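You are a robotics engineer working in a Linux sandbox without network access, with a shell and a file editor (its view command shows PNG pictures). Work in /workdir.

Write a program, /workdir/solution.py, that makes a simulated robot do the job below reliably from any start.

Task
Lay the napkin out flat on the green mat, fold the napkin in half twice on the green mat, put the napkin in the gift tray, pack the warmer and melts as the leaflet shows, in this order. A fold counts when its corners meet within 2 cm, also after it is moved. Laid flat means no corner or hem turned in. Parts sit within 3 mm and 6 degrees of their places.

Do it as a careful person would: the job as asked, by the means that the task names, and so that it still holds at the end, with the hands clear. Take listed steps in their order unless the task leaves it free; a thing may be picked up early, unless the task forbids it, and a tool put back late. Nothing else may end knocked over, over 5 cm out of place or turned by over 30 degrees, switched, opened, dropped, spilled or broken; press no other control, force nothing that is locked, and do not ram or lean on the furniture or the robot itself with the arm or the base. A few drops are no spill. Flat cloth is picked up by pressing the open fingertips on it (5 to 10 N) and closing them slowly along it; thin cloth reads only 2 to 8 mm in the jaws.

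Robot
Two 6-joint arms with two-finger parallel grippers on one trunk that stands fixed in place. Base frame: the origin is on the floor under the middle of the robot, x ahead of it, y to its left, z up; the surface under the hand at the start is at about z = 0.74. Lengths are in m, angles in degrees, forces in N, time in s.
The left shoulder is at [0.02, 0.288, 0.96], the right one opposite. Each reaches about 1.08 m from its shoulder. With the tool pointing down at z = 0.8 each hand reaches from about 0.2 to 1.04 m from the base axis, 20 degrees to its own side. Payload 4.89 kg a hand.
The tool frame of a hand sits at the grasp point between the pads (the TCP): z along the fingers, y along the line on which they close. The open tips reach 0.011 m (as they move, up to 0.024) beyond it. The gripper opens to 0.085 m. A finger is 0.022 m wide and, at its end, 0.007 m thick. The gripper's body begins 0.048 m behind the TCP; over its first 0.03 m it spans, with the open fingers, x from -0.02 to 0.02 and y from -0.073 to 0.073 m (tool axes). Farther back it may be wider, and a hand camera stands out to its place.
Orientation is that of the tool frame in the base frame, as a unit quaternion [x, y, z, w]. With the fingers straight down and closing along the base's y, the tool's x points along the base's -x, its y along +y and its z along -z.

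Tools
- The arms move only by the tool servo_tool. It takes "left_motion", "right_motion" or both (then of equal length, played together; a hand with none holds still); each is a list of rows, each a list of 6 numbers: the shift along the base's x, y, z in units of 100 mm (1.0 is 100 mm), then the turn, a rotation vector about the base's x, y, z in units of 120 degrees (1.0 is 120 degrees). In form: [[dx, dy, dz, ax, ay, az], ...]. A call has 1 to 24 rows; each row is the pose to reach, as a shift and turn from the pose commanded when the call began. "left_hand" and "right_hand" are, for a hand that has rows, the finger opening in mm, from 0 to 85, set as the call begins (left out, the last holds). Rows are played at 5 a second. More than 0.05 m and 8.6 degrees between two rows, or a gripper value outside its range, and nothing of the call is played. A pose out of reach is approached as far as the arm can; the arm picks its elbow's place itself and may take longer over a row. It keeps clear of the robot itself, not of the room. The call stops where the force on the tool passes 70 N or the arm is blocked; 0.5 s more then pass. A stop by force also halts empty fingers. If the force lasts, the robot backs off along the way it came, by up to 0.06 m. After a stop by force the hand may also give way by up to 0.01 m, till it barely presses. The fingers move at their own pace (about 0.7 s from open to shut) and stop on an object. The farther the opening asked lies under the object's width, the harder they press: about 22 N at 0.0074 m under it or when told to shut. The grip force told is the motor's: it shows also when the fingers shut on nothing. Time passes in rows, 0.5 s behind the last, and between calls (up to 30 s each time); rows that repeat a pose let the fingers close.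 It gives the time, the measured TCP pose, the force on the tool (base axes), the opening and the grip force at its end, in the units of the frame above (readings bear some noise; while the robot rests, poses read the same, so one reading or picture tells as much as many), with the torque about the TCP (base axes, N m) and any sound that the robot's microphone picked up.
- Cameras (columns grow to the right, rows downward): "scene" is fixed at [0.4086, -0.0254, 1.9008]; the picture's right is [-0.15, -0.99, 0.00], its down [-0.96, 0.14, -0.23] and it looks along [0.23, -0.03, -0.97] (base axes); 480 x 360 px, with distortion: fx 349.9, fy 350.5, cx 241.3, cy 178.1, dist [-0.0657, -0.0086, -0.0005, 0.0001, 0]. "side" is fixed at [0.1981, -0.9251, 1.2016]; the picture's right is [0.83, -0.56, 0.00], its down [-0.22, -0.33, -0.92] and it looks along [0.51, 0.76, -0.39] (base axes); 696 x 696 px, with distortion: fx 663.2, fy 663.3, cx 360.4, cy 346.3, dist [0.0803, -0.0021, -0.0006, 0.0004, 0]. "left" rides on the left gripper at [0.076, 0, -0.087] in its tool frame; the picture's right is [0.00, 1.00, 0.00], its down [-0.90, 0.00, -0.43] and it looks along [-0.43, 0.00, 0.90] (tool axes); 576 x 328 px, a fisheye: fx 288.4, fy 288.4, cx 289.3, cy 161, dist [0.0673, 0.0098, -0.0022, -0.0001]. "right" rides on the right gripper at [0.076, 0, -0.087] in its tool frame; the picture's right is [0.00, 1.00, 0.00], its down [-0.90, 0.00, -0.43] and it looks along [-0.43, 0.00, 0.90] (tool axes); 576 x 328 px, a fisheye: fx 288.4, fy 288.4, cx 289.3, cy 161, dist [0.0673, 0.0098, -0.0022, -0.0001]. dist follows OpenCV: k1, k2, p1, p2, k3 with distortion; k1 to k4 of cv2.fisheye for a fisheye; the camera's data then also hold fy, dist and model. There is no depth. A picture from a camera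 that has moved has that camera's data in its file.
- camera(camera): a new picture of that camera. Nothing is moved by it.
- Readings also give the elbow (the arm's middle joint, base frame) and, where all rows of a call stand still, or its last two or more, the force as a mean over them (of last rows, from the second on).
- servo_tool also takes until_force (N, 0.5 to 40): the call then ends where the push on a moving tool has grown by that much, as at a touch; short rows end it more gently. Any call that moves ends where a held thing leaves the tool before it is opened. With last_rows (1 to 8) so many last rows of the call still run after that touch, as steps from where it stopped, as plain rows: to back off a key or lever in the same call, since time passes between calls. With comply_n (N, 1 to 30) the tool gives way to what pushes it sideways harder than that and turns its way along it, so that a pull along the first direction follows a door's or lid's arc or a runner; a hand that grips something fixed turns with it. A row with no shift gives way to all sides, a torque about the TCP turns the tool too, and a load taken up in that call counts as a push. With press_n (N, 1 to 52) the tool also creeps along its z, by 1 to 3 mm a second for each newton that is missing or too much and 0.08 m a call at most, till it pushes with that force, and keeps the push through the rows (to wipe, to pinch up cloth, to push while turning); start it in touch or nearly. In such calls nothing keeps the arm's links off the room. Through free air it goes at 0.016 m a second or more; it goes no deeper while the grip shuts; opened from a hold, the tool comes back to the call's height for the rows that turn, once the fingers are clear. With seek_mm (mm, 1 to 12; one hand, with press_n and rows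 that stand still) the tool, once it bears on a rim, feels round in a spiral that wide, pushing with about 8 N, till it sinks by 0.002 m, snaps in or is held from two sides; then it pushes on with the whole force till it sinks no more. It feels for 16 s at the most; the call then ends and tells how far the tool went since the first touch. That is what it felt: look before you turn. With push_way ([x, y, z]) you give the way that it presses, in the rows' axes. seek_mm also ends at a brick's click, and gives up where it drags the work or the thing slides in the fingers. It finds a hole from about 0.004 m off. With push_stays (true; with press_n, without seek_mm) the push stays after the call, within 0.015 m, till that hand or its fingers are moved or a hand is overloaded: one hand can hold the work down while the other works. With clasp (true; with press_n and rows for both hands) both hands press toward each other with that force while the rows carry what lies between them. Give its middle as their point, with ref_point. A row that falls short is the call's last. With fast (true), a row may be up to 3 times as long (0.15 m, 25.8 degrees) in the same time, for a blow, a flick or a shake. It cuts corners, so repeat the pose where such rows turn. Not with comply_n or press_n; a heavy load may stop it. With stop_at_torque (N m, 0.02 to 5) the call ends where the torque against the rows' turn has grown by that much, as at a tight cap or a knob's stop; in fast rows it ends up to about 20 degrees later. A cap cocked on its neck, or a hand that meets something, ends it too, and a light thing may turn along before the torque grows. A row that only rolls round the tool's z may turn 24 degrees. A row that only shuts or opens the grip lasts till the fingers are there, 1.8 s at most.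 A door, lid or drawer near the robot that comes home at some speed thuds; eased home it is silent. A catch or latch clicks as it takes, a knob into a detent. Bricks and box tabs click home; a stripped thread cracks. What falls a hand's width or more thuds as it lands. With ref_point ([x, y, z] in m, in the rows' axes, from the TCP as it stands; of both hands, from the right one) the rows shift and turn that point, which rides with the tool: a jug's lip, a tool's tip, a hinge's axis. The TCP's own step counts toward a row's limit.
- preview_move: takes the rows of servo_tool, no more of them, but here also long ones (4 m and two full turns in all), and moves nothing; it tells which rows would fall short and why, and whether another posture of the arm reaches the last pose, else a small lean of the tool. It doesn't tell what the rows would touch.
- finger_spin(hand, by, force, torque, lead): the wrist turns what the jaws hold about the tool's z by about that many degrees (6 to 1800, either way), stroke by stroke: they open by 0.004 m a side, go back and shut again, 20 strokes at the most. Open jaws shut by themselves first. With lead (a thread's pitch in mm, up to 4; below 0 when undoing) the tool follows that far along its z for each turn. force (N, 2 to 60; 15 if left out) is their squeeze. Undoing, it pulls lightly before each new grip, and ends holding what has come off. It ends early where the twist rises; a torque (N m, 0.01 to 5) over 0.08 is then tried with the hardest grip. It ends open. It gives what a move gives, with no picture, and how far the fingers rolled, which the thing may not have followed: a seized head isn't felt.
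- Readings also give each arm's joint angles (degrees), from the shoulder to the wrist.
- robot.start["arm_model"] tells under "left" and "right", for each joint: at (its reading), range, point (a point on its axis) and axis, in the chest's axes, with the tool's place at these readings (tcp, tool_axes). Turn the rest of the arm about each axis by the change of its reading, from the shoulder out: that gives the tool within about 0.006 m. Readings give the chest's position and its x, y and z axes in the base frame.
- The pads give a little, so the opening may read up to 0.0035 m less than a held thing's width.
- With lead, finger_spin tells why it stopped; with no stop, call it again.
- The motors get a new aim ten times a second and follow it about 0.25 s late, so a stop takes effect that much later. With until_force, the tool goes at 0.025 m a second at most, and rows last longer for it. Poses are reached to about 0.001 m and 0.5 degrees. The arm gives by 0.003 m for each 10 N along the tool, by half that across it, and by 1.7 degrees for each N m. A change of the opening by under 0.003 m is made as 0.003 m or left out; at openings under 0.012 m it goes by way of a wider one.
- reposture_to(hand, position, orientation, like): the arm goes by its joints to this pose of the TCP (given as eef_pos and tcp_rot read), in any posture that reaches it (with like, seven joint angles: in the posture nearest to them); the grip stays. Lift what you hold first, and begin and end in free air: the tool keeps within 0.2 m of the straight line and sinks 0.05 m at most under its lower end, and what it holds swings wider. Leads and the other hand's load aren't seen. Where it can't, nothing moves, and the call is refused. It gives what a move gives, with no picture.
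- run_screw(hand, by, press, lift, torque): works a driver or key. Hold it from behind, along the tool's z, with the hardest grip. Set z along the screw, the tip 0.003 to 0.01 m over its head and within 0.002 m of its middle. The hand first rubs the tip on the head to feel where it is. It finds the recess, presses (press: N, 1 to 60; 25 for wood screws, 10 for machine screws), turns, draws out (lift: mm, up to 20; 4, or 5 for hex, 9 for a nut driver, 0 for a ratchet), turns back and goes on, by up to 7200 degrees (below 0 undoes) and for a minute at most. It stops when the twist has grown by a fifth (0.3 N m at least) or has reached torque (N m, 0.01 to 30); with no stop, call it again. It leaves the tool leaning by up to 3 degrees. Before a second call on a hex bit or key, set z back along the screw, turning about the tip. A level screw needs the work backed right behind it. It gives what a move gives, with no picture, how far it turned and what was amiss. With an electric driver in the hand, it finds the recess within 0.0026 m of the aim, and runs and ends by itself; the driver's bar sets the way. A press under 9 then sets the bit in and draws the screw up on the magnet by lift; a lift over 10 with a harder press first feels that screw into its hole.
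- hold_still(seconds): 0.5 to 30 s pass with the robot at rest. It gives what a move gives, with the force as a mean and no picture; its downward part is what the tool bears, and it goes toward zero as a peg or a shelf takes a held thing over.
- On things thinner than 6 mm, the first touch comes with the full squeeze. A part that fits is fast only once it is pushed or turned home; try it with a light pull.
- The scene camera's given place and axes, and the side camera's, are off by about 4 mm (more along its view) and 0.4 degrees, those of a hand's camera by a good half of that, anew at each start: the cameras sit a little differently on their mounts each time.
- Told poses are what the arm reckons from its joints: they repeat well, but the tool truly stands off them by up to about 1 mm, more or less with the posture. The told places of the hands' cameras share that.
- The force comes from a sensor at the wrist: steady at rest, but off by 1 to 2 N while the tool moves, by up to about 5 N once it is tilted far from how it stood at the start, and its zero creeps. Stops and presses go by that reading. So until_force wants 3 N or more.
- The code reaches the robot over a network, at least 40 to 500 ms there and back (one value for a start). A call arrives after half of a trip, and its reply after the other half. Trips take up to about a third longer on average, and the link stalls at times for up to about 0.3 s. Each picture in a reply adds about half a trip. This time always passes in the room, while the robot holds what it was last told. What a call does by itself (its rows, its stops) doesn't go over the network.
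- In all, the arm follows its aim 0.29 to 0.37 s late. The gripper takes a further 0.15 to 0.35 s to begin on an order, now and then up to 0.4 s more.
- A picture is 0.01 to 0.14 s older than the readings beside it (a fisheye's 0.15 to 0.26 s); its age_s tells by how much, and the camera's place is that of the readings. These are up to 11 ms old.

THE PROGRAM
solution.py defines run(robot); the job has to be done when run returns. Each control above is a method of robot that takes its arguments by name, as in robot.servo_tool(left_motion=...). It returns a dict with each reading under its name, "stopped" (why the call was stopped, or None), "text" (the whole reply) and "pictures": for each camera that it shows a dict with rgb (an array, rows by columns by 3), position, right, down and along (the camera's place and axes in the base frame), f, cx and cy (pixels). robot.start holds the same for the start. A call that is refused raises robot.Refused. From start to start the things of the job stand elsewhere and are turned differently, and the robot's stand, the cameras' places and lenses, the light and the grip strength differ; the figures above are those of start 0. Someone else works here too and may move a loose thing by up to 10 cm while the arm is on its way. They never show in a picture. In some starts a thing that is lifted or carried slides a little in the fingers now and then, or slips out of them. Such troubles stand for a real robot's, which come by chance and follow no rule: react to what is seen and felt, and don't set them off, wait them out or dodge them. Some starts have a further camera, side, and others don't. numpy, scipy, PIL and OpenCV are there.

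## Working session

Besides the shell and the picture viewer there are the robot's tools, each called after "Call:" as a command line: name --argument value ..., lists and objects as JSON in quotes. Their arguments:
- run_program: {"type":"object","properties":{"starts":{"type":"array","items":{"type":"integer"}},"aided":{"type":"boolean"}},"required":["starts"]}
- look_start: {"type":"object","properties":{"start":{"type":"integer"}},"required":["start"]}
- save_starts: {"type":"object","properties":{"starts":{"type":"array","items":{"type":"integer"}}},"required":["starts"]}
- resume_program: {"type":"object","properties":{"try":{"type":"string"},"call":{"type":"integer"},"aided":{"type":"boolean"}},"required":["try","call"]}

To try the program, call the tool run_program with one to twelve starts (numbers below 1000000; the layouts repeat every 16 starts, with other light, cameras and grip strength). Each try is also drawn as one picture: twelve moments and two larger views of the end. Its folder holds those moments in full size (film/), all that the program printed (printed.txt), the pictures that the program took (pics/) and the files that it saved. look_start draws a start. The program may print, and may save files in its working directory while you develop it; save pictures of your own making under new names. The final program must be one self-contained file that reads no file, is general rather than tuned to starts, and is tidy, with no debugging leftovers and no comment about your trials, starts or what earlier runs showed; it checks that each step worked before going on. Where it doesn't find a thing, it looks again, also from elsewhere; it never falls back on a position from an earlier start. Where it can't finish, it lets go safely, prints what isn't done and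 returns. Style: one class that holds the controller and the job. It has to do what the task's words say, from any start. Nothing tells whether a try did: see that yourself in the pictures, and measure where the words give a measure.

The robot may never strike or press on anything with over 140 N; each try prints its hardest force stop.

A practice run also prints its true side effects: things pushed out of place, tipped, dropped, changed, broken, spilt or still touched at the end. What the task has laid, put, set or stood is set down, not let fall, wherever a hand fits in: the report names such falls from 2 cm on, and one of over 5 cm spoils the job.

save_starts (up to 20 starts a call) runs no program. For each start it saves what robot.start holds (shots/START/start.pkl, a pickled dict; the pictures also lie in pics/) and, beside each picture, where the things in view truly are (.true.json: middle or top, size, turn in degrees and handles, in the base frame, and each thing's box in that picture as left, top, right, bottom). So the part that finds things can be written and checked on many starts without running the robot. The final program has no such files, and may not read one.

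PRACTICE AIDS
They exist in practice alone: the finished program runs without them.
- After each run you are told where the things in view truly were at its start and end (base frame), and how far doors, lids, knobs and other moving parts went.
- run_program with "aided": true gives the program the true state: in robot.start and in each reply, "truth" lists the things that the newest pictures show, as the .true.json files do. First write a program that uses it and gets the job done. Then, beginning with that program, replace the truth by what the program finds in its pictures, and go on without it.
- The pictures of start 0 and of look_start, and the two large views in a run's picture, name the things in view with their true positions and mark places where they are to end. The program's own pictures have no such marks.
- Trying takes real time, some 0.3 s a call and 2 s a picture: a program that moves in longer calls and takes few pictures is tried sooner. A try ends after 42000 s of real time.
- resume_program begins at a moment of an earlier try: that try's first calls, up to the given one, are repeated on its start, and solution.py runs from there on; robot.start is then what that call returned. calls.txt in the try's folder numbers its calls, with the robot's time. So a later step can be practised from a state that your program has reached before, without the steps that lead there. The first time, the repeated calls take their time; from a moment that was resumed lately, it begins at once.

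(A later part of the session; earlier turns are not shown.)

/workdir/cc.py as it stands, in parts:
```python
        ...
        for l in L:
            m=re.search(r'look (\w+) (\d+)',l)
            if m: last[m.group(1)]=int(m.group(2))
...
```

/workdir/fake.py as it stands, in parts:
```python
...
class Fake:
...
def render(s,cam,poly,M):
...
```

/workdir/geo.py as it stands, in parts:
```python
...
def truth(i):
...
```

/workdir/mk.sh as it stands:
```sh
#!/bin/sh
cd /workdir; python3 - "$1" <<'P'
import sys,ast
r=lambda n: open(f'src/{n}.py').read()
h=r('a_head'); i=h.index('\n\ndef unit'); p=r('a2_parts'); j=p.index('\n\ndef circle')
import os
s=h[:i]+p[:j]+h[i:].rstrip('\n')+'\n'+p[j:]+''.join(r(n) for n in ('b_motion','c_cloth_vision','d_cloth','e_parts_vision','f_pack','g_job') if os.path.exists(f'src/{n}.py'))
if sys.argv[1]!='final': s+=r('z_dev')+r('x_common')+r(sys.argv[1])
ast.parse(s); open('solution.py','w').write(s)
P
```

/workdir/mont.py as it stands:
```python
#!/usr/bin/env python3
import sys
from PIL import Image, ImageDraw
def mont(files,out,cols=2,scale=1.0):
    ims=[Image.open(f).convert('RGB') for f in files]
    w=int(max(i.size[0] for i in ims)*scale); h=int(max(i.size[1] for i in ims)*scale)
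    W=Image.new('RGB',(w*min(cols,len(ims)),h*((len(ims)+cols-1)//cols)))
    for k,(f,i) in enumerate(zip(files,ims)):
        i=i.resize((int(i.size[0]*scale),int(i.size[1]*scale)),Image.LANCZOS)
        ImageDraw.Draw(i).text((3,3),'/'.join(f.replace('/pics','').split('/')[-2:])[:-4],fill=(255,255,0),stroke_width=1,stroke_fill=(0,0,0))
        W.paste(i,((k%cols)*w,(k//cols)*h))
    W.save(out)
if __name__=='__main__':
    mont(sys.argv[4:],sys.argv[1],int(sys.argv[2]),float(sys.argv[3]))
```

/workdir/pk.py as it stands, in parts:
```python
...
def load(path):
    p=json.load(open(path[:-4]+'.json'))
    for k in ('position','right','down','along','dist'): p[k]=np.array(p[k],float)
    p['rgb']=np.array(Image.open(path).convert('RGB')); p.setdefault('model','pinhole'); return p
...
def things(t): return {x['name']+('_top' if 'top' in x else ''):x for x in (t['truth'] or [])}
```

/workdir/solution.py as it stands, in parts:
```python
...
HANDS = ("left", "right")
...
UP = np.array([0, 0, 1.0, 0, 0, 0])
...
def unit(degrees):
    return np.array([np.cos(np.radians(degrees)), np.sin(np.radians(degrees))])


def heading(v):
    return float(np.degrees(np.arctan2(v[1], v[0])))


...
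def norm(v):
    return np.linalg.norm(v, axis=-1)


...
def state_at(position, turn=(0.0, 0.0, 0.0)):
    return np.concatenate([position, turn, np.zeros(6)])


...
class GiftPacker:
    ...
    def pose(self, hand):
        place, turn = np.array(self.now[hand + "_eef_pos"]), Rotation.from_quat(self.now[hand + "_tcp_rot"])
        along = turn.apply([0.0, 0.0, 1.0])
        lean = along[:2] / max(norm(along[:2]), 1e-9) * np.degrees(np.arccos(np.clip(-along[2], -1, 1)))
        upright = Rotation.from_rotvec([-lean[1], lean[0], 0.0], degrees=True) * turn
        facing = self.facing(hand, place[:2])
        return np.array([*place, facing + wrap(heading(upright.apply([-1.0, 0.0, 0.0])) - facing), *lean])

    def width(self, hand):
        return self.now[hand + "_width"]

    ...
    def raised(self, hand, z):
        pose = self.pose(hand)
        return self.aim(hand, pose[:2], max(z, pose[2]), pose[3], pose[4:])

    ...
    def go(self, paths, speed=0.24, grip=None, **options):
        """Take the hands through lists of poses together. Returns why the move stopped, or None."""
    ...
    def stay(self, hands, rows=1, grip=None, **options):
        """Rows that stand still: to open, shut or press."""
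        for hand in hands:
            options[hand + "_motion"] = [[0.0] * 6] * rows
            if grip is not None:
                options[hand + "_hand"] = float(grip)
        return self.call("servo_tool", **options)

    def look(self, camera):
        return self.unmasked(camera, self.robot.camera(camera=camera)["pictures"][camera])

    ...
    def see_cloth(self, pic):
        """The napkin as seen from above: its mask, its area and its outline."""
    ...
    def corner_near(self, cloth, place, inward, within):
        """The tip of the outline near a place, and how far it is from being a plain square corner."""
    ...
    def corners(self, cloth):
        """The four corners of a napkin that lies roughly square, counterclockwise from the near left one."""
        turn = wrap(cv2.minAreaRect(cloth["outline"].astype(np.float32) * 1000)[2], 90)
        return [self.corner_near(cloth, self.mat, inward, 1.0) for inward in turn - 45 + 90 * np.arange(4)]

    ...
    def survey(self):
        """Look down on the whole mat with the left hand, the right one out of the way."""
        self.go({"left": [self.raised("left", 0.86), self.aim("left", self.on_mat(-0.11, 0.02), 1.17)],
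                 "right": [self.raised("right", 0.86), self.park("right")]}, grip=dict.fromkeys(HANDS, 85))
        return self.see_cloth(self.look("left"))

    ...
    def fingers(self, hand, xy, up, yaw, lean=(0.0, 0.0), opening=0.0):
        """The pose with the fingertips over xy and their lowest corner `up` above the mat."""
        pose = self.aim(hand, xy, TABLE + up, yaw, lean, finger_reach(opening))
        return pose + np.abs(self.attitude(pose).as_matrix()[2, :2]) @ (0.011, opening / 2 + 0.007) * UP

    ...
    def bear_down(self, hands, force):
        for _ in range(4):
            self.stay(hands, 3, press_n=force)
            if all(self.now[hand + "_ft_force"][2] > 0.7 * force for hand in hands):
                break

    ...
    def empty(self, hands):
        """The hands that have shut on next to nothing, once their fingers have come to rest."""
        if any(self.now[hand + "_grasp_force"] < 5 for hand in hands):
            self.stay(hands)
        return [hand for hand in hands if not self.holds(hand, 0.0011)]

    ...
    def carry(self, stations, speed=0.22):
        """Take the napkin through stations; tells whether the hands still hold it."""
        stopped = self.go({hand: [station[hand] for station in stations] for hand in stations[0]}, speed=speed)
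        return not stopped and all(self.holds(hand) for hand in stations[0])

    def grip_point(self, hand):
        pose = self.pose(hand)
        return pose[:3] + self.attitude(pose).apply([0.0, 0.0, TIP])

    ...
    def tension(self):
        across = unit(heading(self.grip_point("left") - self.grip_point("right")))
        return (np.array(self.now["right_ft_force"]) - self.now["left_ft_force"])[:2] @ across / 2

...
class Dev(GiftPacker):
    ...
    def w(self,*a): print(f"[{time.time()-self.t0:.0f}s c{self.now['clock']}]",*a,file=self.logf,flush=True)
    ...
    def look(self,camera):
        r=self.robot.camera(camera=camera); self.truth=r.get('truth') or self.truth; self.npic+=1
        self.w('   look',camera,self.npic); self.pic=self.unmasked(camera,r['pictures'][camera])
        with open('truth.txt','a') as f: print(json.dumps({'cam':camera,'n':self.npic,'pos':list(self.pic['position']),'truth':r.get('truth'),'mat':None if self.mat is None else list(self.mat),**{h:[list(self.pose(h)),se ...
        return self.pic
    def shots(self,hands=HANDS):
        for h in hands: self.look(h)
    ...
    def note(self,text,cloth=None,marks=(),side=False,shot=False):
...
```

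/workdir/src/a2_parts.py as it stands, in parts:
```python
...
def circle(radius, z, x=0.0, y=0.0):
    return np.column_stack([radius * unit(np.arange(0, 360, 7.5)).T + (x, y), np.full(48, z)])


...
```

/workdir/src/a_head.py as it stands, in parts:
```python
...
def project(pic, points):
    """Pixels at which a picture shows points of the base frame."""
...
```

```bash
cd /workdir && cat src/x_common.py | cut -c1-220; grep -n "calib" runs/037_start70/log.txt | head -3; grep -n "" runs/037_start70/calls.txt | sed -n 120,132p | cut -c1-200; cat src/a2_parts.py | sed -n 1,75p
```

```text
def reach(w): return 0.0245-0.057*(0.9954-np.sqrt(1-(w/114-0.096)**2))
def tn(c,text,cam='scene'):
    c.look(cam); c.note(text)
def tc(c): return np.array(c.true('napkin')['own_corners'])[:,:2]
def pair(c,mid,up,line,span,pitch,lean=(0,0),ahead=TIP,yaws=None):
    """hands on a line that runs from the left hand to the right one"""
    out={}
    for h,s,way,p in (('left',-1,line,pitch[0]),('right',1,line+180,pitch[1])):
        now=c.pose(h)[3] if yaws is None else yaws[h]
        out[h]=c.aim(h,mid+s*span/2*unit(line),TABLE+up+0.011*abs(np.sin(np.radians(p))),now+wrap(way-now,180),p*unit(way)+lean,ahead)
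    return out
def shift(c,v,dz=0.0,**k):
    row=[[*(v*10).tolist(),dz*10,0,0,0]]
    return c.call('servo_tool',left_motion=row,right_motion=row,**k)
def scoop(c,a,b,inward,deep,gap,tilt,pitch,yaws,force=4,steps=1):
    """a, b: points of the fold for left and right; inward: way into the cloth"""
    line=heading(b-a); span=norm(b-a); w=(deep+gap)*1000; u=unit(inward); mid=(a+b)/2+(deep-gap)/2*u
    c.go({h:[c.raised(h,0.84),p] for h,p in pair(c,mid,0.05,line,span,pitch,tilt*u,yaws=yaws).items()},grip=dict.fromkeys(HANDS,w))
    c.go(pair(c,mid,0.005,line,span,pitch,tilt*u),0.15); c.bear_down(HANDS,force); c.shots()
    if steps>1:
        shift(c,u*(w-16)/2000,left_hand=16.0,right_hand=16.0,press_n=force); w=16; c.shots()
    shift(c,u*(w/2000-0.002),left_hand=0.0,right_hand=0.0,press_n=force); c.shots(); c.note('scooped')
def scoop2(c,a,b,inward,deep,gap,tilt,pitch,yaws,force=4,mid_w=36,more=5):
    line=heading(b-a); span=norm(b-a); w=(deep+gap)*1000; u=unit(inward); mid=(a+b)/2+(deep-gap)/2*u
    c.go({h:[c.raised(h,0.84),p] for h,p in pair(c,mid,0.05,line,span,pitch,tilt*u,yaws=yaws).items()},grip=dict.fromkeys(HANDS,w))
    c.go(pair(c,mid,0.004+reach(w)-TIP,line,span,pitch,tilt*u),0.15); c.bear_down(HANDS,force); c.shots()
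    shift(c,u*(w-mid_w)/2000,left_hand=float(mid_w),right_hand=float(mid_w),press_n=force); c.shots(); c.note('half')
    row=[[*(u*(mid_w/2000-0.004)*10).tolist(),0,more*u[1]/120,-more*u[0]/120,0]]
    c.call('servo_tool',left_motion=row,right_motion=row,left_hand=0.0,right_hand=0.0,press_n=force); c.shots(); c.note('scooped')
def gather(c,hands,w,force=3.2,step=4.5):
    c.bear_down(hands,force)
    for o in np.linspace(w,13,int(round((w-13)/step))+1)[1:]: c.stay(hands,grip=o,press_n=force)
    c.stay(hands,grip=0,press_n=force)
def smooth(c,hands,w,way,force=3.2,steps=4):
    """open under press while the inner finger stays put"""
    c.bear_down(hands,force)
    for o in np.linspace(14,w,steps):
        a={}
        for h in hands:
            a[h+'_motion']=[[*(unit(way)*(o/1000-c.width(h))*5).tolist(),0,0,0,0]]; a[h+'_hand']=float(o)
        c.call('servo_tool',press_n=force,**a)
def tipat(c,h,xy,up,way,pitch=0.0,w=0.0):
    now=c.pose(h)[3]
    return c.aim(h,xy,TABLE+up+0.011*abs(np.sin(np.radians(pitch))),now+wrap(way-now,180),pitch*unit(way),reach(w) if w else TIP)
def probe(c,poses):
    a={}
    for h,p in poses.items():
        o=c.pose(h); a[h+'_motion']=[[*((p[:3]-o[:3])*10).tolist(),*((c.attitude(p)*c.attitude(o).inv()).as_rotvec(degrees=True)/120).tolist()]]
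    try: return c.robot.preview_move(**a)['text'][:200]
    except Exception as e: return repr(e)
def plough(c,edges,inward,deep,stack,pitch,yaws,force=5,gap=0.008,step=0.007):
    """edges: hand -> point of the edge"""
    u=unit(inward)
    def geo(h,w,lift):
        th=np.arcsin(min(lift/(w+0.007),0.2)); p=pitch[h]
        return c.aim(h,edges[h]+(deep-w/2)*u,TABLE+(w/2+0.007)*np.sin(th)+0.011*abs(np.sin(np.radians(p))),yaws[h],np.degrees(th)*u+p*unit(yaws[h]),reach(w*1000))
    w0=deep+gap; P={h:geo(h,w0,stack+0.0005) for h in edges}; up=lambda z: np.array([0,0,z,0,0,0])
    if c.go({h:[c.raised(h,0.84),P[h]+up(0.04)] for h in edges},grip=dict.fromkeys(edges,w0*1000)): return False
    c.go({h:P[h]+up(0.002) for h in edges},0.15); c.bear_down(edges,force)
    ws=list(np.linspace(w0,0.013,int(round((w0-0.013)/step))+1)[1:])+[0.004]
    for k,w in enumerate(ws):
        a={}
        for h in edges:
            Q=geo(h,w,stack+0.0005+0.0002*k)
            a[h+'_motion']=[[*((Q[:3]-P[h][:3])*10).tolist(),*((c.attitude(Q)*c.attitude(P[h]).inv()).as_rotvec(degrees=True)/120).tolist()]]; a[h+'_hand']=float(w*1000*(w>0.01)); P[h]=Q
        c.call('servo_tool',press_n=force,**a)
        if k==1: c.look('left'); c.note('half')
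    c.shots(); c.note('ploughed')
    return True
18:[55s c22.8] calib right [681.6, -56.0, 0.0, 0.0, 0.0, -2.0, -2.0, -1.8, 1.9, 3.2, -6.3, -2.3] 0.9380572634086747
32:[106s c44.2] calib left [680.7, -56.8, 0.0, 0.0, 0.0, -5.5, 0.8, 1.8, -1.2, -0.5, -1.8, -2.8] 0.9341861963970466
163:[2491s c226.2] calib right [681.5, -56.1, 0.0, 0.0, 0.0, -1.4, 0.0, 0.0, 0.0, 0.0, 0.0, 0.0] 0.949332707727137
120:120 206.5 s servo_tool
121:121 206.5 s camera
122:122 206.6 s camera
123:123 208.8 s servo_tool
124:124 210.2 s servo_tool
125:125 211.5 s servo_tool
126:126 212.8 s servo_tool
127:127 214.2 s servo_tool
128:128 214.2 s camera
129:129 214.4 s camera
130:130 215.9 s servo_tool
131:131 219.6 s servo_tool
132:132 219.7 s camera
BOARD = 0.752
BLOCK = 0.772          # the top of the tray's socket block
RIM = 0.778
TRAY = np.array([0.317, 0.222])
BAY = -0.047           # from the tray's middle to that of its bay, along x
UP = np.array([0, 0, 1.0, 0, 0, 0])


# profile and rims: circles (radius, height); hue and vivid: see likeness; seat: from the tray's middle;
# mouth: the circle (radius, z) that the part goes into; hold: the fingertips' height on the part.
class Part(namedtuple("Part", "profile rims hue vivid seat mouth hold")):
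    radius = property(lambda self: max(self.profile)[0])
    half = property(lambda self: self.profile[-1][1] / 2)


MELT = ([(0.0138, 0.0), (0.0145, 0.001), (0.0145, 0.0178), (0.012, 0.021)], [(0.0145, 0.018)])
PARTS = {
    "tealight": Part([(0.019, 0.0), (0.019, 0.017)], [(0.019, 0.017)], 84, 0.55,
                     (0.105, 0.0548, 0.758), (0.0296, BLOCK), 0.011),
    "warmer": Part([(0.029, 0.0), (0.029, 0.0576)], [(0.029, 0.0576), (0.0244, 0.0576)], 183, 0.2,
                   (0.105, 0.0548, 0.765), (0.0296, BLOCK), 0.03),
    "dish": Part([(0.024, 0.0), (0.0292, 0.008), (0.0292, 0.021)], [(0.0292, 0.021)], None, 0.0,
                 (0.105, 0.0548, 0.816), (0.0291, 0.8226), 0.009),
    "red melt": Part(*MELT, 1, 0.7, (0.105, 0.0548, 0.826), (0.0292, 0.837), 0.012),
    "purple melt": Part(*MELT, -55, 0.45, (0.1304, -0.0718, 0.765), (0.0157, BLOCK), 0.009),
    "orange melt": Part(*MELT, 59, 0.6, (0.1304, -0.0201, 0.765), (0.0157, BLOCK), 0.009),
    "green melt": Part(*MELT, 132, 0.35, (0.0796, -0.0718, 0.765), (0.0157, BLOCK), 0.009),
    "pink melt": Part(*MELT, -20, 0.3, (0.0796, -0.0201, 0.765), (0.0157, BLOCK), 0.009),
}


def circle(radius, z, x=0.0, y=0.0):
    return np.column_stack([radius * unit(np.arange(0, 360, 7.5)).T + (x, y), np.full(48, z)])


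def nudged(pic, error):
    """The picture with its camera shifted and turned a little, in the camera's own axes."""
    axes = np.array([pic["right"], pic["down"], pic["along"]])
    right, down, along = Rotation.from_rotvec(error[3:]).as_matrix() @ axes
    return dict(pic, position=pic["position"] + error[:3] @ axes, right=right, down=down, along=along)


def finger_reach(opening):
    """How far the fingertips stand beyond the TCP."""
    return 0.057 * np.sqrt(1 - (opening / 0.114 - 0.096) ** 2) - 0.0322


def hand_boxes(opening):
    """Points on boxes, in the tool frame: three round each finger, one round the body, one round the camera."""
    half, tip = opening / 2, finger_reach(opening)
    boxes = [((-x, x), side * (half + np.array(y)), z) for side in (-1, 1) for x, y, z in (
        (0.011, (0.0, 0.008), (-0.03, tip)), (0.016, (0.0, 0.016), (-0.04, tip - 0.02)),
        (0.02, (0.0, 0.032), (-0.06, tip - 0.034)))]
    boxes += [((-0.035, 0.035), (-0.066, 0.066), (-0.1, -0.05)), ((0.05, 0.1), (-0.025, 0.025), (-0.11, -0.07))]
    return [np.stack(np.meshgrid(*(np.linspace(*ends, 3) for ends in box)), -1).reshape(-1, 3) for box in boxes]


def sample(image, pixels):
    pixels = pixels.astype(np.float32)
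    return cv2.remap(image, pixels[..., 0], pixels[..., 1], cv2.INTER_LINEAR)


def likeness(part, rgb):
    """From 0 to 1: how well colours suit a part, by their hue and vividness, or by being white."""
    red, yellow = tints(rgb)
    vivid, hue = np.hypot(red, yellow - 0.07), np.degrees(np.arctan2(yellow - 0.07, red))
    if part.hue is None:
        return np.clip((rgb[..., 2] - 120) / 80, 0, 1) * np.clip((0.3 - vivid) / 0.12, 0, 1)
    return np.exp(-0.5 * (wrap(hue - part.hue) / 11) ** 2) * np.clip((vivid - part.vivid) / 0.15, 0, 1)


class Shape:
    """Circles that bound a solid, and circles that show as edges, to be fitted to pictures.

    A state is the shape's position, its rotation vector and six numbers by which the camera is nudged.
```

```bash
cd /workdir && sed -n 92,104p runs/037_start70/calls.txt; cat src/run18.py; sed -n 100,116p runs/037_start70/log.txt | cut -c1-260; python3 - <<'E'
import json
T=[json.loads(l) for l in open('/workdir/runs/037_start70/truth.txt')]
print(T[22]['mat'], T[22]['cam'], T[22]['n'])
E
python3 cc.py v/a.png 260 0.10 'SEEN 1:left,swept:left,lifted:left,ends:left:1' runs/037_start70; python3 mont.py v/a.png 3 1.0 runs/037_start70/n11.png runs/037_start70/pics/129_left.png runs/037_start70/pics/130_right.png
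```

```text
92 172.8 s servo_tool
93 175.7 s servo_tool
94 176.7 s servo_tool
95 177.6 s servo_tool
96 177.7 s camera
97 180.9 s servo_tool
98 182.4 s servo_tool
99 184.6 s servo_tool
100 187.7 s servo_tool
101 187.8 s camera
102 191.2 s servo_tool
103 191.3 s camera
104 191.4 s camera
def run(robot):
    c=Dev(robot)
    c.mat=np.array([0.648,0.148]); Y={'left':-90,'right':90}; P=(0,0); DEEP=0.036
    cloth=c.see_cloth(c.look('left')); c.note('fold1',cloth); K=np.array([k['tip'] for k in c.corners(cloth)])
    u=unit(heading(K[1]-K[0]))
    scoop(c,K[0]+0.018*u,K[1]-0.017*u,heading(u)+90,DEEP,0.008,3,P,Y,5)
    F,span,line=c.grip_middle(),c.span(),heading(u); inset=(c.grip_point('left')[:2]-K[0])@u
    at=lambda x,up,lean=0: pair(c,F+(x,0),up,line,span,P,(lean,0))
    c.carry([at(0.01,0.025),at(0.04,0.06),at(0.09,0.1),at(0.15,0.11),at(0.22,0.075,-10)],0.16)
    tips={}
    for h,way in (('left',45),('right',-45)):
        cl=c.see_cloth(c.look(h)); o=cl['outline']; tips[h]=o[np.argmax(o@unit(way))]; c.note('tail',cl,[tips[h]])
    c.w('tips',[np.round((t-c.mat)*1000).tolist() for t in tips.values()])
    line=heading(tips['right']-tips['left']); G=tips['left']+(inset+span/2+0.002)*unit(line)-0.027*unit(line+90)
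    to=lambda x,up,lean=0,wide=0: pair(c,G+x*unit(line+90),up,line,span+wide,P,(lean,0))
    c.carry([to(-0.015,0.035,-10),to(0,0.011,-10)],0.1); c.look('left'); c.note('down')
    c.stay(HANDS,grip=38); c.look('left'); c.note('opened')
    c.go({h:[to(0.015,0.011)[h],to(0.03,0.007,0,0.01)[h],to(0.046,0.006,0,0.02)[h]] for h in HANDS},0.06); c.shots(); c.note('brushed')
    c.go(to(0.046,0.04,0,0.02),0.1); c.shots(); c.note('lifted off')
    c.go(to(0.046,0.006,0,0.02),0.1); c.bear_down(HANDS,8); c.stay(HANDS,8,press_n=8); c.look('left'); c.note('pressed')
    c.go(to(0.046,0.04,0,0.02),0.1); c.shots(); c.note('ironed')
    cloth=c.survey(); c.note('fold2',cloth); K=np.array([k['tip'] for k in c.corners(cloth)]); c.w('K',np.round((K-c.mat)*1000).tolist())
    line=heading(K[1]-K[0]); u=unit(line)
    scoop(c,K[0]+0.018*u,K[1]-0.017*u,line+90,0.034,0.008,4,P,Y,5)
    start,span=c.grip_middle(),c.span(); bay=c.on_mat(-0.113,-0.355)
    at=lambda o,al,up,ln=-90: pair(c,o+(al,0),up,ln,span,P)
    c.carry([at(start,0.005,0.025,line),at(start,0.025,0.06,line),at(start,0.07,0.14),at(start,0.08,0.2),at(bay,0.12,0.2)],0.16); c.shots(); c.note('hang',side=True)
    c.carry([at(bay,0.115,0.17),at(bay,0.06,0.13),at(bay,-0.01,0.06),at(bay,-0.056,0.028)],0.12); c.look('left'); c.note('in',side=True)
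    c.stay(HANDS,grip=36)
    c.go({'left':[c.raised('left',0.86),c.park('left')],'right':[c.raised('right',0.86),c.aim('right',c.on_mat(-0.16,-0.355),0.98)]}); c.look('right'); c.note('end',side=True)
[1769s c164.0]    look right 21
[1769s c164.0] N9 tips [[118, -158], [124, 164], [-203, 185], [-209, -148]]  TRUE open 0.97 top 0.75 [[124, -162, 1], [-209, -149, 4], [-207, 182, 5], [125, 169, 1]]
[1775s c165.8]    servo_tool {'left_motion': 4, 'right_motion': 4}  |l [0.8484, 0.3008, 0.7679][-3.0, -0.0, -0.0] F[0.3, 0.0, 0.1] w0.0383 g0.1 |r [0.562, 0.3153, 0.7683][-3.0, 0.0, -0.0] F[-0.5, 0.2, 0.0] w0.038 g0.1
[1789s c167.1]    servo_tool {'press_n': 6, 'left_motion': 3, 'right_motion': 3}  |l [0.8489, 0.3008, 0.7641][-3.0, -0.0, -0.0] F[-0.5, 0.0, 5.7] w0.0389 g0.9 |r [0.5624, 0.3153, 0.7641][-3.0, 0.0, -0.0] F[-0.7, -0.7, 5.1] w0.038 g1.1
[1935s c172.8]    servo_tool {'press_n': 6, 'left_motion': 1, 'left_hand': 0.0, 'right_motion': 1, 'right_hand': 0.0}  |l [0.8492, 0.301, 0.7653][-3.0, 0.0, -0.0] F[0.7, -1.1, 6.7] w0.002 g5.3 |r [0.5625, 0.3156, 0.7654][-3.0, 0.0, 0.0] F[0.8, -0.5, 6.2] w0.00
[1994s c175.7]    servo_tool {'left_motion': 10, 'right_motion': 10}  |l [0.8676, 0.3808, 0.9498][-0.0, -0.0, -0.0] F[0.2, -0.3, -0.2] w0.002 g4.7 |r [0.5768, 0.3693, 0.947][-0.0, -0.0, 28.0] F[-0.5, -0.2, 1.3] w0.0023 g5.0
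[2010s c176.7]    servo_tool {'left_motion': 1, 'right_motion': 1}  |l [0.8707, 0.3812, 0.9528][0.0, -0.0, -0.0] F[-0.3, 0.1, -0.4] w0.002 g5.4 |r [0.5758, 0.3704, 0.9499][-0.0, -0.0, 28.0] F[-0.5, 0.0, 0.7] w0.0023 g4.9
[2024s c177.6]    servo_tool {'left_motion': 1, 'right_motion': 1}  |l [0.8723, 0.3816, 0.9529][0.0, -0.0, -0.0] F[-1.4, 0.2, -0.2] w0.002 g5.3 |r [0.5741, 0.3698, 0.9511][-0.0, 0.0, 28.0] F[0.3, 0.0, 0.8] w0.0023 g5.1
[2026s c177.6]    look side 22
[2026s c177.6] N10 hang 0.2989386068920626  TRUE open 0.07 top 0.942 [[145, 93, 36], [-186, 80, 36], [-195, 85, 39], [135, 89, 34]]
[2070s c180.9]    servo_tool {'left_motion': 12, 'right_motion': 12}  |l [0.8729, 0.166, 0.7746][-0.0, 0.0, 0.0] F[-1.6, 0.4, 0.6] w0.002 g5.2 |r [0.5735, 0.1657, 0.7737][0.0, 0.0, 0.0] F[2.5, 0.6, 0.3] w0.0023 g5.9
[2085s c182.4]    servo_tool {'left_motion': 1, 'left_hand': 24.0, 'right_motion': 1, 'right_hand': 24.0}  |l [0.8728, 0.1656, 0.7745][-0.0, 0.0, 0.0] F[0.4, 0.7, 0.1] w0.0244 g0.1 |r [0.5725, 0.1667, 0.7734][0.0, -0.0, 0.0] F[0.1, 0.1, 0.0] w0.0244 g0.0
[2095s c184.6]    servo_tool {'left_motion': 7, 'right_motion': 7}  |l [0.8722, 0.1206, 0.8528][0.0, 0.0, 0.0] F[0.3, 0.1, -0.5] w0.0244 g0.0 |r [0.5742, 0.1206, 0.8528][0.0, -0.0, 0.0] F[0.3, 0.1, -0.6] w0.0244 g0.1
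[2102s c187.7]    servo_tool {'left_motion': 11, 'left_hand': 85.0, 'right_motion': 11, 'right_hand': 85.0}  |l [0.6381, 0.316, 1.1698][-0.0, -0.0, -0.0] F[0.0, -0.1, -0.4] w0.0847 g0.1 |r [0.5775, -0.144, 1.0003][0.0, 0.0, -0.0] F[0.0, 0.3, -0.3] w0.0853 g0.0
[2104s c187.7]    look left 23
[2104s c187.7] N11 SEEN 1 0.2 0.2 0.2 0.5 [165 336 161 339] 0.008 area 0.0573 TRUE open 0.51 top 0.752 [[150, 14, 2], [-187, 21, 1], [-193, 23, 4], [138, 21, 1]]
[2111s c191.2]    servo_tool {'left_motion': 13, 'left_hand': 44.0, 'right_motion': 13, 'right_hand': 44.0}  |l [0.5686, 0.286, 0.8142][-90.0, 3.0, -0.0] F[0.1, 0.3, 0.4] w0.0441 g0.0 |r [0.5671, 0.1671, 0.8133][89.0, 3.0, -0.0] F[-0.2, -0.1, 0.0] w0.0441 g0.0
[0.748, 0.29600000000000004] left 23
```

View /workdir/v/a.png

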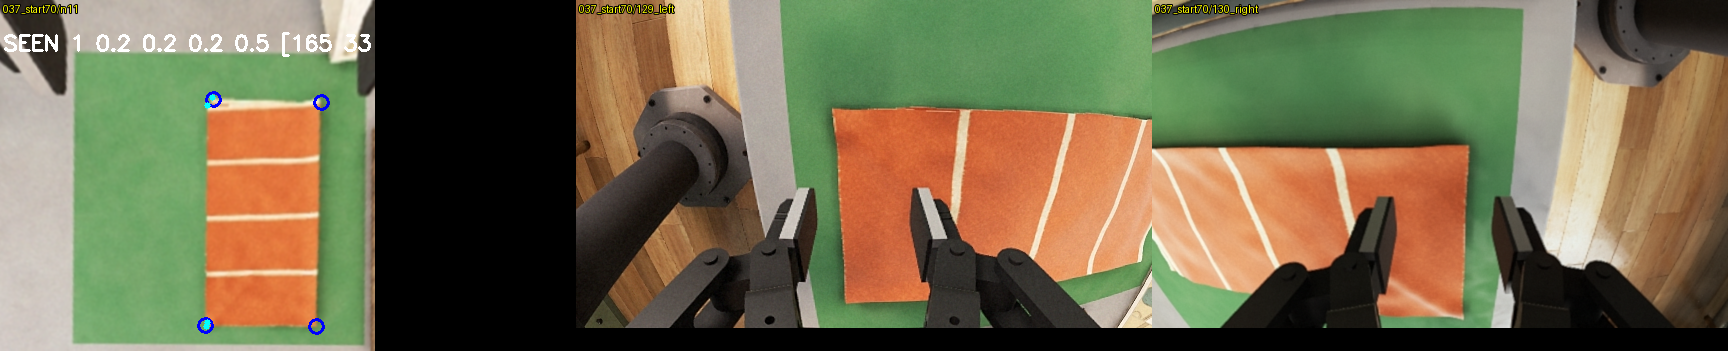

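```bash
cd /workdir
cat > src/run25.py <<'E'
def setup(robot):
    c=Dev(robot); c.fits=[]; c.mat=np.array([0.748,0.296]); c.tray=state_at([0.6816,-0.056,0.0])
    c.camera_errors={'right':np.array([-2.0,-1.8,1.9,3.2,-6.3,-2.3])/1000,'left':np.array([0.8,1.8,-1.2,-0.5,-1.8,-2.8])/1000}
    return c
def run(robot):
    c=setup(robot); H=0.08; DO=0.03; PL=25; PR=10
    cloth=c.see_cloth(c.look('left')); c.note('SEEN 1',cloth); K=c.corners(cloth)
    hems={'left':[K[0],K[3]],'right':[K[1],K[2]]}
    def ends(): return [np.mean([k['tip'] for k in hems[h]],0) for h in HANDS]
    Q,P=ends(); line=heading(P-Q); u=unit(line)
    L=lambda xy,up,p,w=0.0: c.fingers('left',xy,up,line,p*u,w)
    R=lambda xy,up,p,w=0.0: c.fingers('right',xy,up,line+180,-p*u,w)
    c.go({'left':[c.raised('left',0.86),L(Q-0.01*u,0.075,10,0.046)],'right':[c.raised('right',0.86),R(P-0.016*u,0.075,PR,0.038)]},grip={'left':46,'right':38})
    for h in HANDS:
        seen=c.see_cloth(c.look(h)); hems[h]=[c.corner_near(seen,k['tip'],k['inward'],0.025) or k for k in hems[h]]
    Q,P=ends(); line=heading(P-Q); u=unit(line); c.note('tips '+str([np.round((k['tip']-c.mat)*1000).astype(int).tolist() for h in HANDS for k in hems[h]]))
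    G=P-0.016*u; r=norm(G-Q)
    c.go({'right':R(G,0.004,PR,0.038)},0.15); c.bear_down(['right'],6); c.stay(['right'],grip=0,press_n=6); c.empty(['right'])
    c.shots(); c.note(f"pinched {c.width('right')}")
    up=lambda h: R(Q+(np.sqrt(r*r-(h+0.012)**2)+0.003)*u,h,PR*(1-h/H))
    c.go({'right':[up(H/3),up(2*H/3),up(H)]},0.1)
    seen=c.see_cloth(c.look('left')); c.look('right'); o=seen['outline']; o=o[np.abs((o-Q)@unit(line+90))<0.006]; Q2=Q+((o-Q)@u).min()*u
    c.note(f'tent {np.round((Q2-Q)*1000)}',seen,[Q2],side=True)
    S=Q2+(DO+0.011*np.cos(np.radians(PL)))*u
    c.go({'left':[L(S-0.012*u,0.03,PL,0.046),L(S,0.004,PL,0.046)]},0.12); c.shots(); c.note('astride',side=True)
    c.stay(['left'],grip=0); c.empty(['left']); c.shots(); c.note(f"gripped {c.width('left')}",side=True)
    a,b=c.grip_point('left'),c.grip_point('right'); span=norm(a-b); c.w('span',span)
    def at(x,up,wide=0.0): 
        m=np.array([x,0.0]); e=P-0.016*u+m
        return {'left':L(e-(span+wide)*u,up,0),'right':R(e,up+0.001,PR)}
    mid={'left':L(b[:2]-span*np.cos(np.radians(15))*u,0.07,10),'right':R(b[:2],0.1,5)}
    c.carry([mid,at(0,0.15),at(0,0.19)],0.12); c.note('up',side=True)
    g=0.02
    c.carry([at(g-0.215,0.19)],0.15); c.shots(); c.note(f'hang {c.tension():.1f}',side=True)
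    c.carry([at(g-0.205,0.16),at(g-0.135,0.135),at(g-0.09,0.1),at(g,0.011)],0.14); c.shots(); c.note('laid',side=True)
    c.stay(HANDS,grip=30); c.shots(); c.note('opened')
    c.go({h:c.pose(h)+0.04*UP for h in HANDS},0.1); c.shots(); c.note('clear',side=True)
E
./mk.sh run25 && cat > t6.py <<'E'
import sys,os,numpy as np,fake,importlib.util
sp=importlib.util.spec_from_file_location('s','/workdir/solution.py'); S=importlib.util.module_from_spec(sp); sp.loader.exec_module(S)
os.makedirs('/tmp/f',exist_ok=True)
M=np.array([.748,.296]); poly=[[-.19,.02],[-.19,-.142],[.145,-.142],[.145,.02]]
f=fake.Fake(6,lambda s,cam: fake.render(s,cam,poly,M)); os.chdir('/tmp/f')
o=f.servo_tool
def st(**a):
    n=o(**a)
    for h in S.HANDS:
        if h+'_hand' in a: n[h+'_grasp_force']=20*(a[h+'_hand']<1)
    f.last=n
    return n
f.servo_tool=st
c=S.Dev(f); c.mat=M; c.survey(); f.start=f.last
S.run(f)
E
python3 t6.py; cut -c1-250 /tmp/f/log.txt
```

```text
Traceback (most recent call last):
  File "/workdir/t6.py", line 15, in <module>
    S.run(f)
    ~~~~~^^^
  File "/workdir/solution.py", line 1614, in run
    cloth=c.see_cloth(c.look('left')); c.note('SEEN 1',cloth); K=c.corners(cloth)
                      ~~~~~~^^^^^^^^
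  File "/workdir/solution.py", line 1498, in look
    r=self.robot.camera(camera=camera); self.truth=r.get('truth') or self.truth; self.npic+=1
  File "/workdir/fake.py", line 19, in camera
    def camera(s,camera): return dict(s.n,pictures={camera:s.pics(s,camera)})
                                                           ~~~~~~^^^^^^^^^^
  File "/workdir/t6.py", line 5, in <lambda>
    f=fake.Fake(6,lambda s,cam: fake.render(s,cam,poly,M)); os.chdir('/tmp/f')
                                ~~~~~~~~~~~^^^^^^^^^^^^^^
  File "/workdir/fake.py", line 23, in render
    p=dict(s.start['pictures'][cam]); r=R.from_quat(s.n[cam+'_tcp_rot'])
           ~~~~~~~^^^^^^^^^^^^
KeyError: 'pictures'
```

```bash
cd /workdir && sed -i "s/f.start=f.last/f.start=dict(f.last,pictures=f.start['pictures'])/" t6.py && python3 t6.py; cut -c1-250 /tmp/f/log.txt
```

```text
[0s c1.7]    look left 1
[0s c1.7] N1 SEEN 1 area 0.0547 TRUE open 0.22 top 0.81 [[-92, -20, 1], [-18, -103, 1], [-19, -68, 53], [137, 6, 2]]
[0s c5.0]    servo_tool {'left_motion': 13, 'left_hand': 46.0, 'right_motion': 13, 'right_hand': 38.0}  |l [0.725, 0.3306, 0.8386][-90.0, 0.0, -10.0] F[0, 0, 0] w0.046 g0 |r [0.725, 0.1682, 0.8397][90.0, -0.0, 10.0] F[0, 0, 0] w0.038 g0
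[0s c5.0]    look left 2
[0s c5.0]    look right 3
[0s c5.0] N2 tips [[-190, 17], [145, 19], [-186, -142], [141, -142]]  TRUE open 0.22 top 0.81 [[-92, -20, 1], [-18, -103, 1], [-19, -68, 53], [137, 6, 2]]
[0s c6.5]    servo_tool {'right_motion': 4}  |r [0.7251, 0.166, 0.7687][90.0, 0.0, 10.0] F[0, 0, 0] w0.038 g0
[0s c7.8]    servo_tool {'press_n': 6, 'right_motion': 3}  |r [0.7251, 0.166, 0.7687][90.0, 0.0, 10.0] F[0, 0, 6] w0.038 g0
[0s c8.7]    servo_tool {'press_n': 6, 'right_motion': 1, 'right_hand': 0.0}  |r [0.7251, 0.166, 0.7687][90.0, 0.0, 10.0] F[0, 0, 6] w0.002 g20
[0s c8.7]    look left 4
[0s c8.7]    look right 5
[0s c8.7] N3 pinched 0.002  TRUE open 0.22 top 0.81 [[-92, -20, 1], [-18, -103, 1], [-19, -68, 53], [137, 6, 2]]
[0s c10.6]    servo_tool {'right_motion': 6}  |r [0.7246, 0.1997, 0.845][90.0, 1.0, 1.0] F[0, 0, 0] w0.002 g20
[0s c10.6]    look left 6
[0s c10.6]    look right 7
[0s c10.6]    look side 8
[0s c10.6] N4 tent [0. 1.] area 0.0278 TRUE open 0.22 top 0.81 [[-92, -20, 1], [-18, -103, 1], [-19, -68, 53], [137, 6, 2]]
[0s c12.3]    servo_tool {'left_motion': 5}  |l [0.7256, 0.2839, 0.7686][-90.0, -0.0, -25.0] F[0, 0, 0] w0.046 g0
[1s c12.3]    look left 9
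[1s c12.3]    look right 10
[1s c12.3]    look side 11
[1s c12.3] N5 astride  TRUE open 0.22 top 0.81 [[-92, -20, 1], [-18, -103, 1], [-19, -68, 53], [137, 6, 2]]
[1s c13.2]    servo_tool {'left_motion': 1, 'left_hand': 0.0}  |l [0.7256, 0.2839, 0.7686][-90.0, -0.0, -25.0] F[0, 0, 0] w0.002 g20
[1s c13.2]    look left 12
[1s c13.2]    look right 13
[1s c13.2]    look side 14
[1s c13.2] N6 gripped 0.002  TRUE open 0.22 top 0.81 [[-92, -20, 1], [-18, -103, 1], [-19, -68, 53], [137, 6, 2]]
[1s c13.2] span 0.10471672250719857
[1s c15.9]    servo_tool {'left_motion': 10, 'right_motion': 10}  |l [0.7256, 0.2747, 0.9545][-90.0, 0.0, -0.0] F[0, 0, 0] w0.002 g20 |r [0.7251, 0.1657, 0.9571][90.0, 0.0, 10.0] F[0, 0, 0] w0.002 g20
[1s c15.9]    look side 15
[1s c15.9] N7 up  TRUE open 0.22 top 0.81 [[-92, -20, 1], [-18, -103, 1], [-19, -68, 53], [137, 6, 2]]
[1s c18.2]    servo_tool {'left_motion': 8, 'right_motion': 8}  |l [0.5306, 0.2747, 0.9545][-90.0, 0.0, -0.0] F[0, 0, 0] w0.002 g20 |r [0.5301, 0.1657, 0.9571][90.0, 0.0, 10.0] F[0, 0, 0] w0.002 g20
[1s c18.2]    look left 16
[1s c18.2]    look right 17
[1s c18.2]    look side 18
[1s c18.2] N8 hang 0.0  TRUE open 0.22 top 0.81 [[-92, -20, 1], [-18, -103, 1], [-19, -68, 53], [137, 6, 2]]
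[1s c21.3]    servo_tool {'left_motion': 12, 'right_motion': 12}  |l [0.7456, 0.2747, 0.7755][-90.0, 0.0, -0.0] F[0, 0, 0] w0.002 g20 |r [0.7451, 0.1657, 0.7781][90.0, 0.0, 10.0] F[0, 0, 0] w0.002 g20
[1s c21.3]    look left 19
[1s c21.3]    look right 20
[1s c21.3]    look side 21
[1s c21.3] N9 laid  TRUE open 0.22 top 0.81 [[-92, -20, 1], [-18, -103, 1], [-19, -68, 53], [137, 6, 2]]
[1s c22.2]    servo_tool {'left_motion': 1, 'left_hand': 30.0, 'right_motion': 1, 'right_hand': 30.0}  |l [0.7456, 0.2747, 0.7755][-90.0, 0.0, -0.0] F[0, 0, 0] w0.03 g0 |r [0.7451, 0.1657, 0.7781][90.0, 0.0, 10.0] F[0, 0, 0] w0.03 g0
[1s c22.2]    look left 22
[1s c22.2]    look right 23
[1s c22.2] N10 opened  TRUE open 0.22 top 0.81 [[-92, -20, 1], [-18, -103, 1], [-19, -68, 53], [137, 6, 2]]
[1s c23.7]    servo_tool {'left_motion': 4, 'right_motion': 4}  |l [0.7456, 0.2747, 0.8155][-90.0, 0.0, -0.0] F[0, 0, 0] w0.03 g0 |r [0.7451, 0.1657, 0.8181][90.0, 0.0, 10.0] F[0, 0, 0] w0.03 g0
[1s c23.7]    look left 24
[1s c23.7]    look right 25
[1s c23.7]    look side 26
[1s c23.7] N11 clear  TRUE open 0.22 top 0.81 [[-92, -20, 1], [-18, -103, 1], [-19, -68, 53], [137, 6, 2]]
```

```bash
cd /workdir && sed -i "s/L(e-(span+wide)\*u,up,0)/L(e-(span+wide)*u,up,4)/" src/run25.py && ./mk.sh run25
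```

```text
(no output)
```

Call:
resume_program --try "037_start70" --call 101 --aided true

```text
start 70: the program ran to its end; ended at 217 s after 38 calls; force stops 0; side effects: none; picture: runs/038_start70/film.png
truly, at the start (base frame, m): napkin middle [0.755, 0.252, 0.764], its own corners [[0.656, 0.276, 0.741], [0.73, 0.193, 0.741], [0.729, 0.228, 0.793], [0.885, 0.302, 0.742]], 22% lying open; green mat top [0.748, 0.298, 0.74], turned -90.0 degrees; gift tray top [0.635, -0.057, 0.758], turned -90.0 degrees; beeswax tealight middle [0.588, -0.227, 0.764], turned -90.0 degrees; melt warmer middle [0.787, -0.236, 0.781], turned 34.0 degrees; warmer dish middle [0.8, -0.36, 0.762], turned -44.0 degrees; pink wax melt middle [0.679, -0.362, 0.762], turned -90.0 degrees; green wax melt middle [0.679, -0.222, 0.762], turned -90.0 degrees; orange wax melt middle [0.605, -0.279, 0.762], turned 71.0 degrees; purple wax melt middle [0.679, -0.292, 0.762], turned -90.0 degrees; red wax melt middle [0.654, -0.439, 0.755], turned 4.0 degrees; gift board middle [0.686, -0.172, 0.746], turned -90.0 degrees; gift tray middle [0.682, -0.057, 0.765], turned -90.0 degrees
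truly, at the end (base frame, m): napkin middle [0.689, 0.242, 0.744], its own corners [[0.605, 0.322, 0.741], [0.619, 0.331, 0.741], [0.613, 0.333, 0.745], [0.628, 0.309, 0.74]], 26% lying open; green mat top [0.748, 0.298, 0.74], turned -90.0 degrees; gift tray top [0.635, -0.057, 0.758], turned -90.0 degrees; beeswax tealight middle [0.588, -0.227, 0.764], turned -90.0 degrees; melt warmer middle [0.787, -0.236, 0.781], turned 34.0 degrees; warmer dish middle [0.8, -0.36, 0.762], turned -44.0 degrees; pink wax melt middle [0.679, -0.362, 0.762], turned -90.0 degrees; green wax melt middle [0.679, -0.222, 0.762], turned -90.0 degrees; orange wax melt middle [0.605, -0.279, 0.762], turned 71.0 degrees; purple wax melt middle [0.679, -0.292, 0.762], turned -90.0 degrees; red wax melt middle [0.654, -0.439, 0.755], turned 4.0 degrees; gift tray middle [0.682, -0.057, 0.765], turned -90.0 degrees; gift board middle [0.686, -0.172, 0.746], turned -90.0 degrees; gift leaflet middle [1.081, -0.06, 0.873], turned -80.0 degrees
```

```bash
cd /workdir; grep -v "look" runs/038_start70/log.txt | cut -c1-270; cat > sh.py <<'E'
import sys,re,cv2,numpy as np,pk,solution as S
# sh.py OUT run size cols half_side half_hand notes... : crops of all pictures taken just before the listed notes (numbers)
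out,d,size,cols,hs,hh=sys.argv[1],sys.argv[2],int(sys.argv[3]),int(sys.argv[4]),float(sys.argv[5]),float(sys.argv[6]); want=sys.argv[7:]
looks=pk.looks(d); ims=[]; last={}; got={}
for l in open(d+'/log.txt'):
    m=re.search(r'look (\w+) (\d+)',l)
    if m: last[m.group(1)[0:2]]=int(m.group(2))
    m=re.match(r'\[\d+s c[\d.]+\] N(\d+) (\S+)',l)
    if m: got[m.group(1)]=(m.group(2),dict(last))
for w in want:
    k=re.match(r'\d+',w).group(); name,last=got[k]
    for cam in w[len(k):] or 'lrs':
        f,t=looks[last[{'l':'le','r':'ri','s':'si','c':'sc'}[cam]]-1]; p=pk.load(f); rgb=p['rgb'][...,::-1].copy()
        n=pk.things(t).get('napkin'); C=np.array(n['own_corners']) if n else np.zeros((0,3))
        if cam in 'sc':
            P=np.array(n['centre']) if n else np.array(t['left'][0][:3]); u=S.project(p,P); h=hs*p['f']/np.linalg.norm(P-p['position'])
        else: u=np.array([289,164]); h=hh
        s=size/2/h; im=cv2.warpAffine(rgb,np.array([[s,0,size/2-s*u[0]],[0,s,size/2-s*u[1]]]),(size,size),flags=cv2.INTER_CUBIC)
        for j,c in enumerate(S.project(p,C) if n else []):
            q=np.clip((c-u)*s+size/2,-999,9999).astype(int); cv2.circle(im,tuple(q.tolist()),2,(255,255,0),-1); cv2.putText(im,'abcd'[j],(int(q[0])+3,int(q[1])-2),0,0.4,(255,0,0),1)
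        cv2.putText(im,f'{k} {name} {cam}',(2,14),0,0.5,(0,255,255),1); ims.append(im)
while len(ims)%cols: ims.append(ims[0]*0)
cv2.imwrite(out,np.vstack([np.hstack(ims[k:k+cols]) for k in range(0,len(ims),cols)]))
E
python3 sh.py v/a.png runs/038_start70 340 4 0.16 175 3lr 4ls 5ls 6ls 7s 8lrs 9lr 11lr
```

```text
[2s c187.8] N1 SEEN 1 area 0.0572 TRUE open 0.51 top 0.752 [[150, 14, 2], [-187, 21, 1], [-193, 23, 4], [138, 21, 1]]
[10s c191.4]    servo_tool {'left_motion': 13, 'left_hand': 46.0, 'right_motion': 13, 'right_hand': 38.0}  |l [0.7251, 0.3271, 0.8382][-90.0, 0.0, -10.0] F[0.2, 0.4, 0.0] w0.0461 g0.0 |r [0.7236, 0.1627, 0.8397][89.0, -0.0, 10.0] F[-0.1, 0.2, 0.4] w0.038 g0.0
[14s c191.4] N2 tips [[-192, 23], [148, 11], [-197, -137], [153, -139]]  TRUE open 0.51 top 0.752 [[150, 14, 2], [-187, 21, 1], [-193, 23, 4], [138, 21, 1]]
[18s c193.2]    servo_tool {'right_motion': 4}  |r [0.7263, 0.1695, 0.7686][90.0, 0.0, 10.0] F[-0.3, -0.1, 0.7] w0.038 g0.0
[25s c194.6]    servo_tool {'press_n': 6, 'right_motion': 3}  |r [0.7267, 0.1704, 0.7655][90.0, 0.0, 10.0] F[-0.6, -0.3, 5.2] w0.0383 g0.7
[48s c197.1]    servo_tool {'press_n': 6, 'right_motion': 1, 'right_hand': 0.0}  |r [0.7266, 0.1705, 0.767][90.0, 0.0, 10.0] F[-1.1, 1.3, 5.1] w0.0023 g27.9
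[53s c197.1] N3 pinched 0.0023  TRUE open 0.48 top 0.754 [[150, -3, 2], [-185, 5, 1], [-192, 6, 4], [138, 2, 1]]
[75s c199.2]    servo_tool {'right_motion': 6}  |r [0.724, 0.2037, 0.8423][90.0, 3.0, 3.0] F[-0.1, 0.2, -0.9] w0.0023 g28.5
[85s c199.2] N4 tent [ 0. 11.] area 0.0299 TRUE open 0.41 top 0.83 [[144, -27, 2], [-175, -14, 1], [-182, -14, 3], [135, -19, 1]]
[101s c201.4]    servo_tool {'left_motion': 5}  |l [0.7267, 0.2926, 0.7688][-90.0, -0.0, -25.0] F[0.3, -0.3, 0.1] w0.0461 g0.1
[110s c201.4] N5 astride  TRUE open 0.41 top 0.83 [[142, -27, 2], [-174, -14, 1], [-182, -14, 2], [133, -19, 1]]
[143s c204.1]    servo_tool {'left_motion': 1, 'left_hand': 0.0}  |l [0.7268, 0.2926, 0.7692][-90.0, -0.0, -25.0] F[-0.1, -0.3, 2.7] w0.0029 g27.4
[152s c204.1] N6 gripped 0.0029  TRUE open 0.36 top 0.83 [[130, -20, 2], [-152, -4, 1], [-157, -1, 3], [119, -13, 1]]
[152s c204.1] span 0.10522086674392722
[187s c207.2]    servo_tool {'left_motion': 10, 'right_motion': 10}  |l [0.7255, 0.2801, 0.9545][-90.0, 0.0, -4.0] F[0.0, -1.4, -0.9] w0.0023 g27.8 |r [0.7259, 0.1696, 0.957][90.0, -0.0, 10.0] F[-0.2, 1.9, 0.2] w0.0023 g27.3
[190s c207.2] N7 up  TRUE open 0.07 top 0.958 [[-4, 19, 45], [-30, 29, 60], [-51, 31, 61], [-3, 7, 57]]
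[221s c209.7]    servo_tool {'left_motion': 8, 'right_motion': 8}  |l [0.5301, 0.2814, 0.9552][-90.0, -0.0, -4.0] F[0.3, -2.4, -1.2] w0.0023 g27.5 |r [0.5304, 0.1696, 0.9572][90.0, 0.0, 10.0] F[0.1, 2.5, 0.8] w0.0023 g27.7
[230s c209.7] N8 hang 2.5  TRUE open 0.07 top 0.958 [[-198, 20, 45], [-223, 30, 60], [-245, 32, 61], [-201, 7, 57]]
[276s c213.1]    servo_tool {'left_motion': 12, 'right_motion': 12}  |l [0.7468, 0.2804, 0.7768][-90.0, 0.0, -4.0] F[-0.6, -2.0, 2.1] w0.0029 g27.5 |r [0.7466, 0.1696, 0.7783][90.0, 0.0, 10.0] F[-0.5, 2.3, 1.2] w0.0023 g28.1
[284s c213.1] N9 laid  TRUE open 0.23 top 0.78 [[-140, 26, 1], [-125, 35, 1], [-131, 38, 5], [-118, 12, 0]]
[299s c214.8]    servo_tool {'left_motion': 1, 'left_hand': 30.0, 'right_motion': 1, 'right_hand': 30.0}  |l [0.7464, 0.2805, 0.7761][-90.0, 0.0, -4.0] F[-0.5, 0.2, 0.4] w0.0296 g0.0 |r [0.7465, 0.1697, 0.7782][90.0, 0.0, 10.0] F[-0.2, 0.5, 0.6] w0.0304 g0.0
[303s c214.8] N10 opened  TRUE open 0.24 top 0.776 [[-143, 26, 1], [-129, 35, 1], [-135, 38, 5], [-120, 13, 0]]
[315s c216.6]    servo_tool {'left_motion': 4, 'right_motion': 4}  |l [0.746, 0.2803, 0.8167][-90.0, 0.0, -4.0] F[0.1, -0.1, -0.3] w0.0296 g0.0 |r [0.7462, 0.1695, 0.8182][90.0, 0.0, 10.0] F[-0.1, 0.1, -0.2] w0.0304 g0.0
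[319s c216.6] N11 clear  TRUE open 0.26 top 0.758 [[-143, 26, 1], [-129, 35, 1], [-135, 37, 5], [-120, 13, 0]]
```

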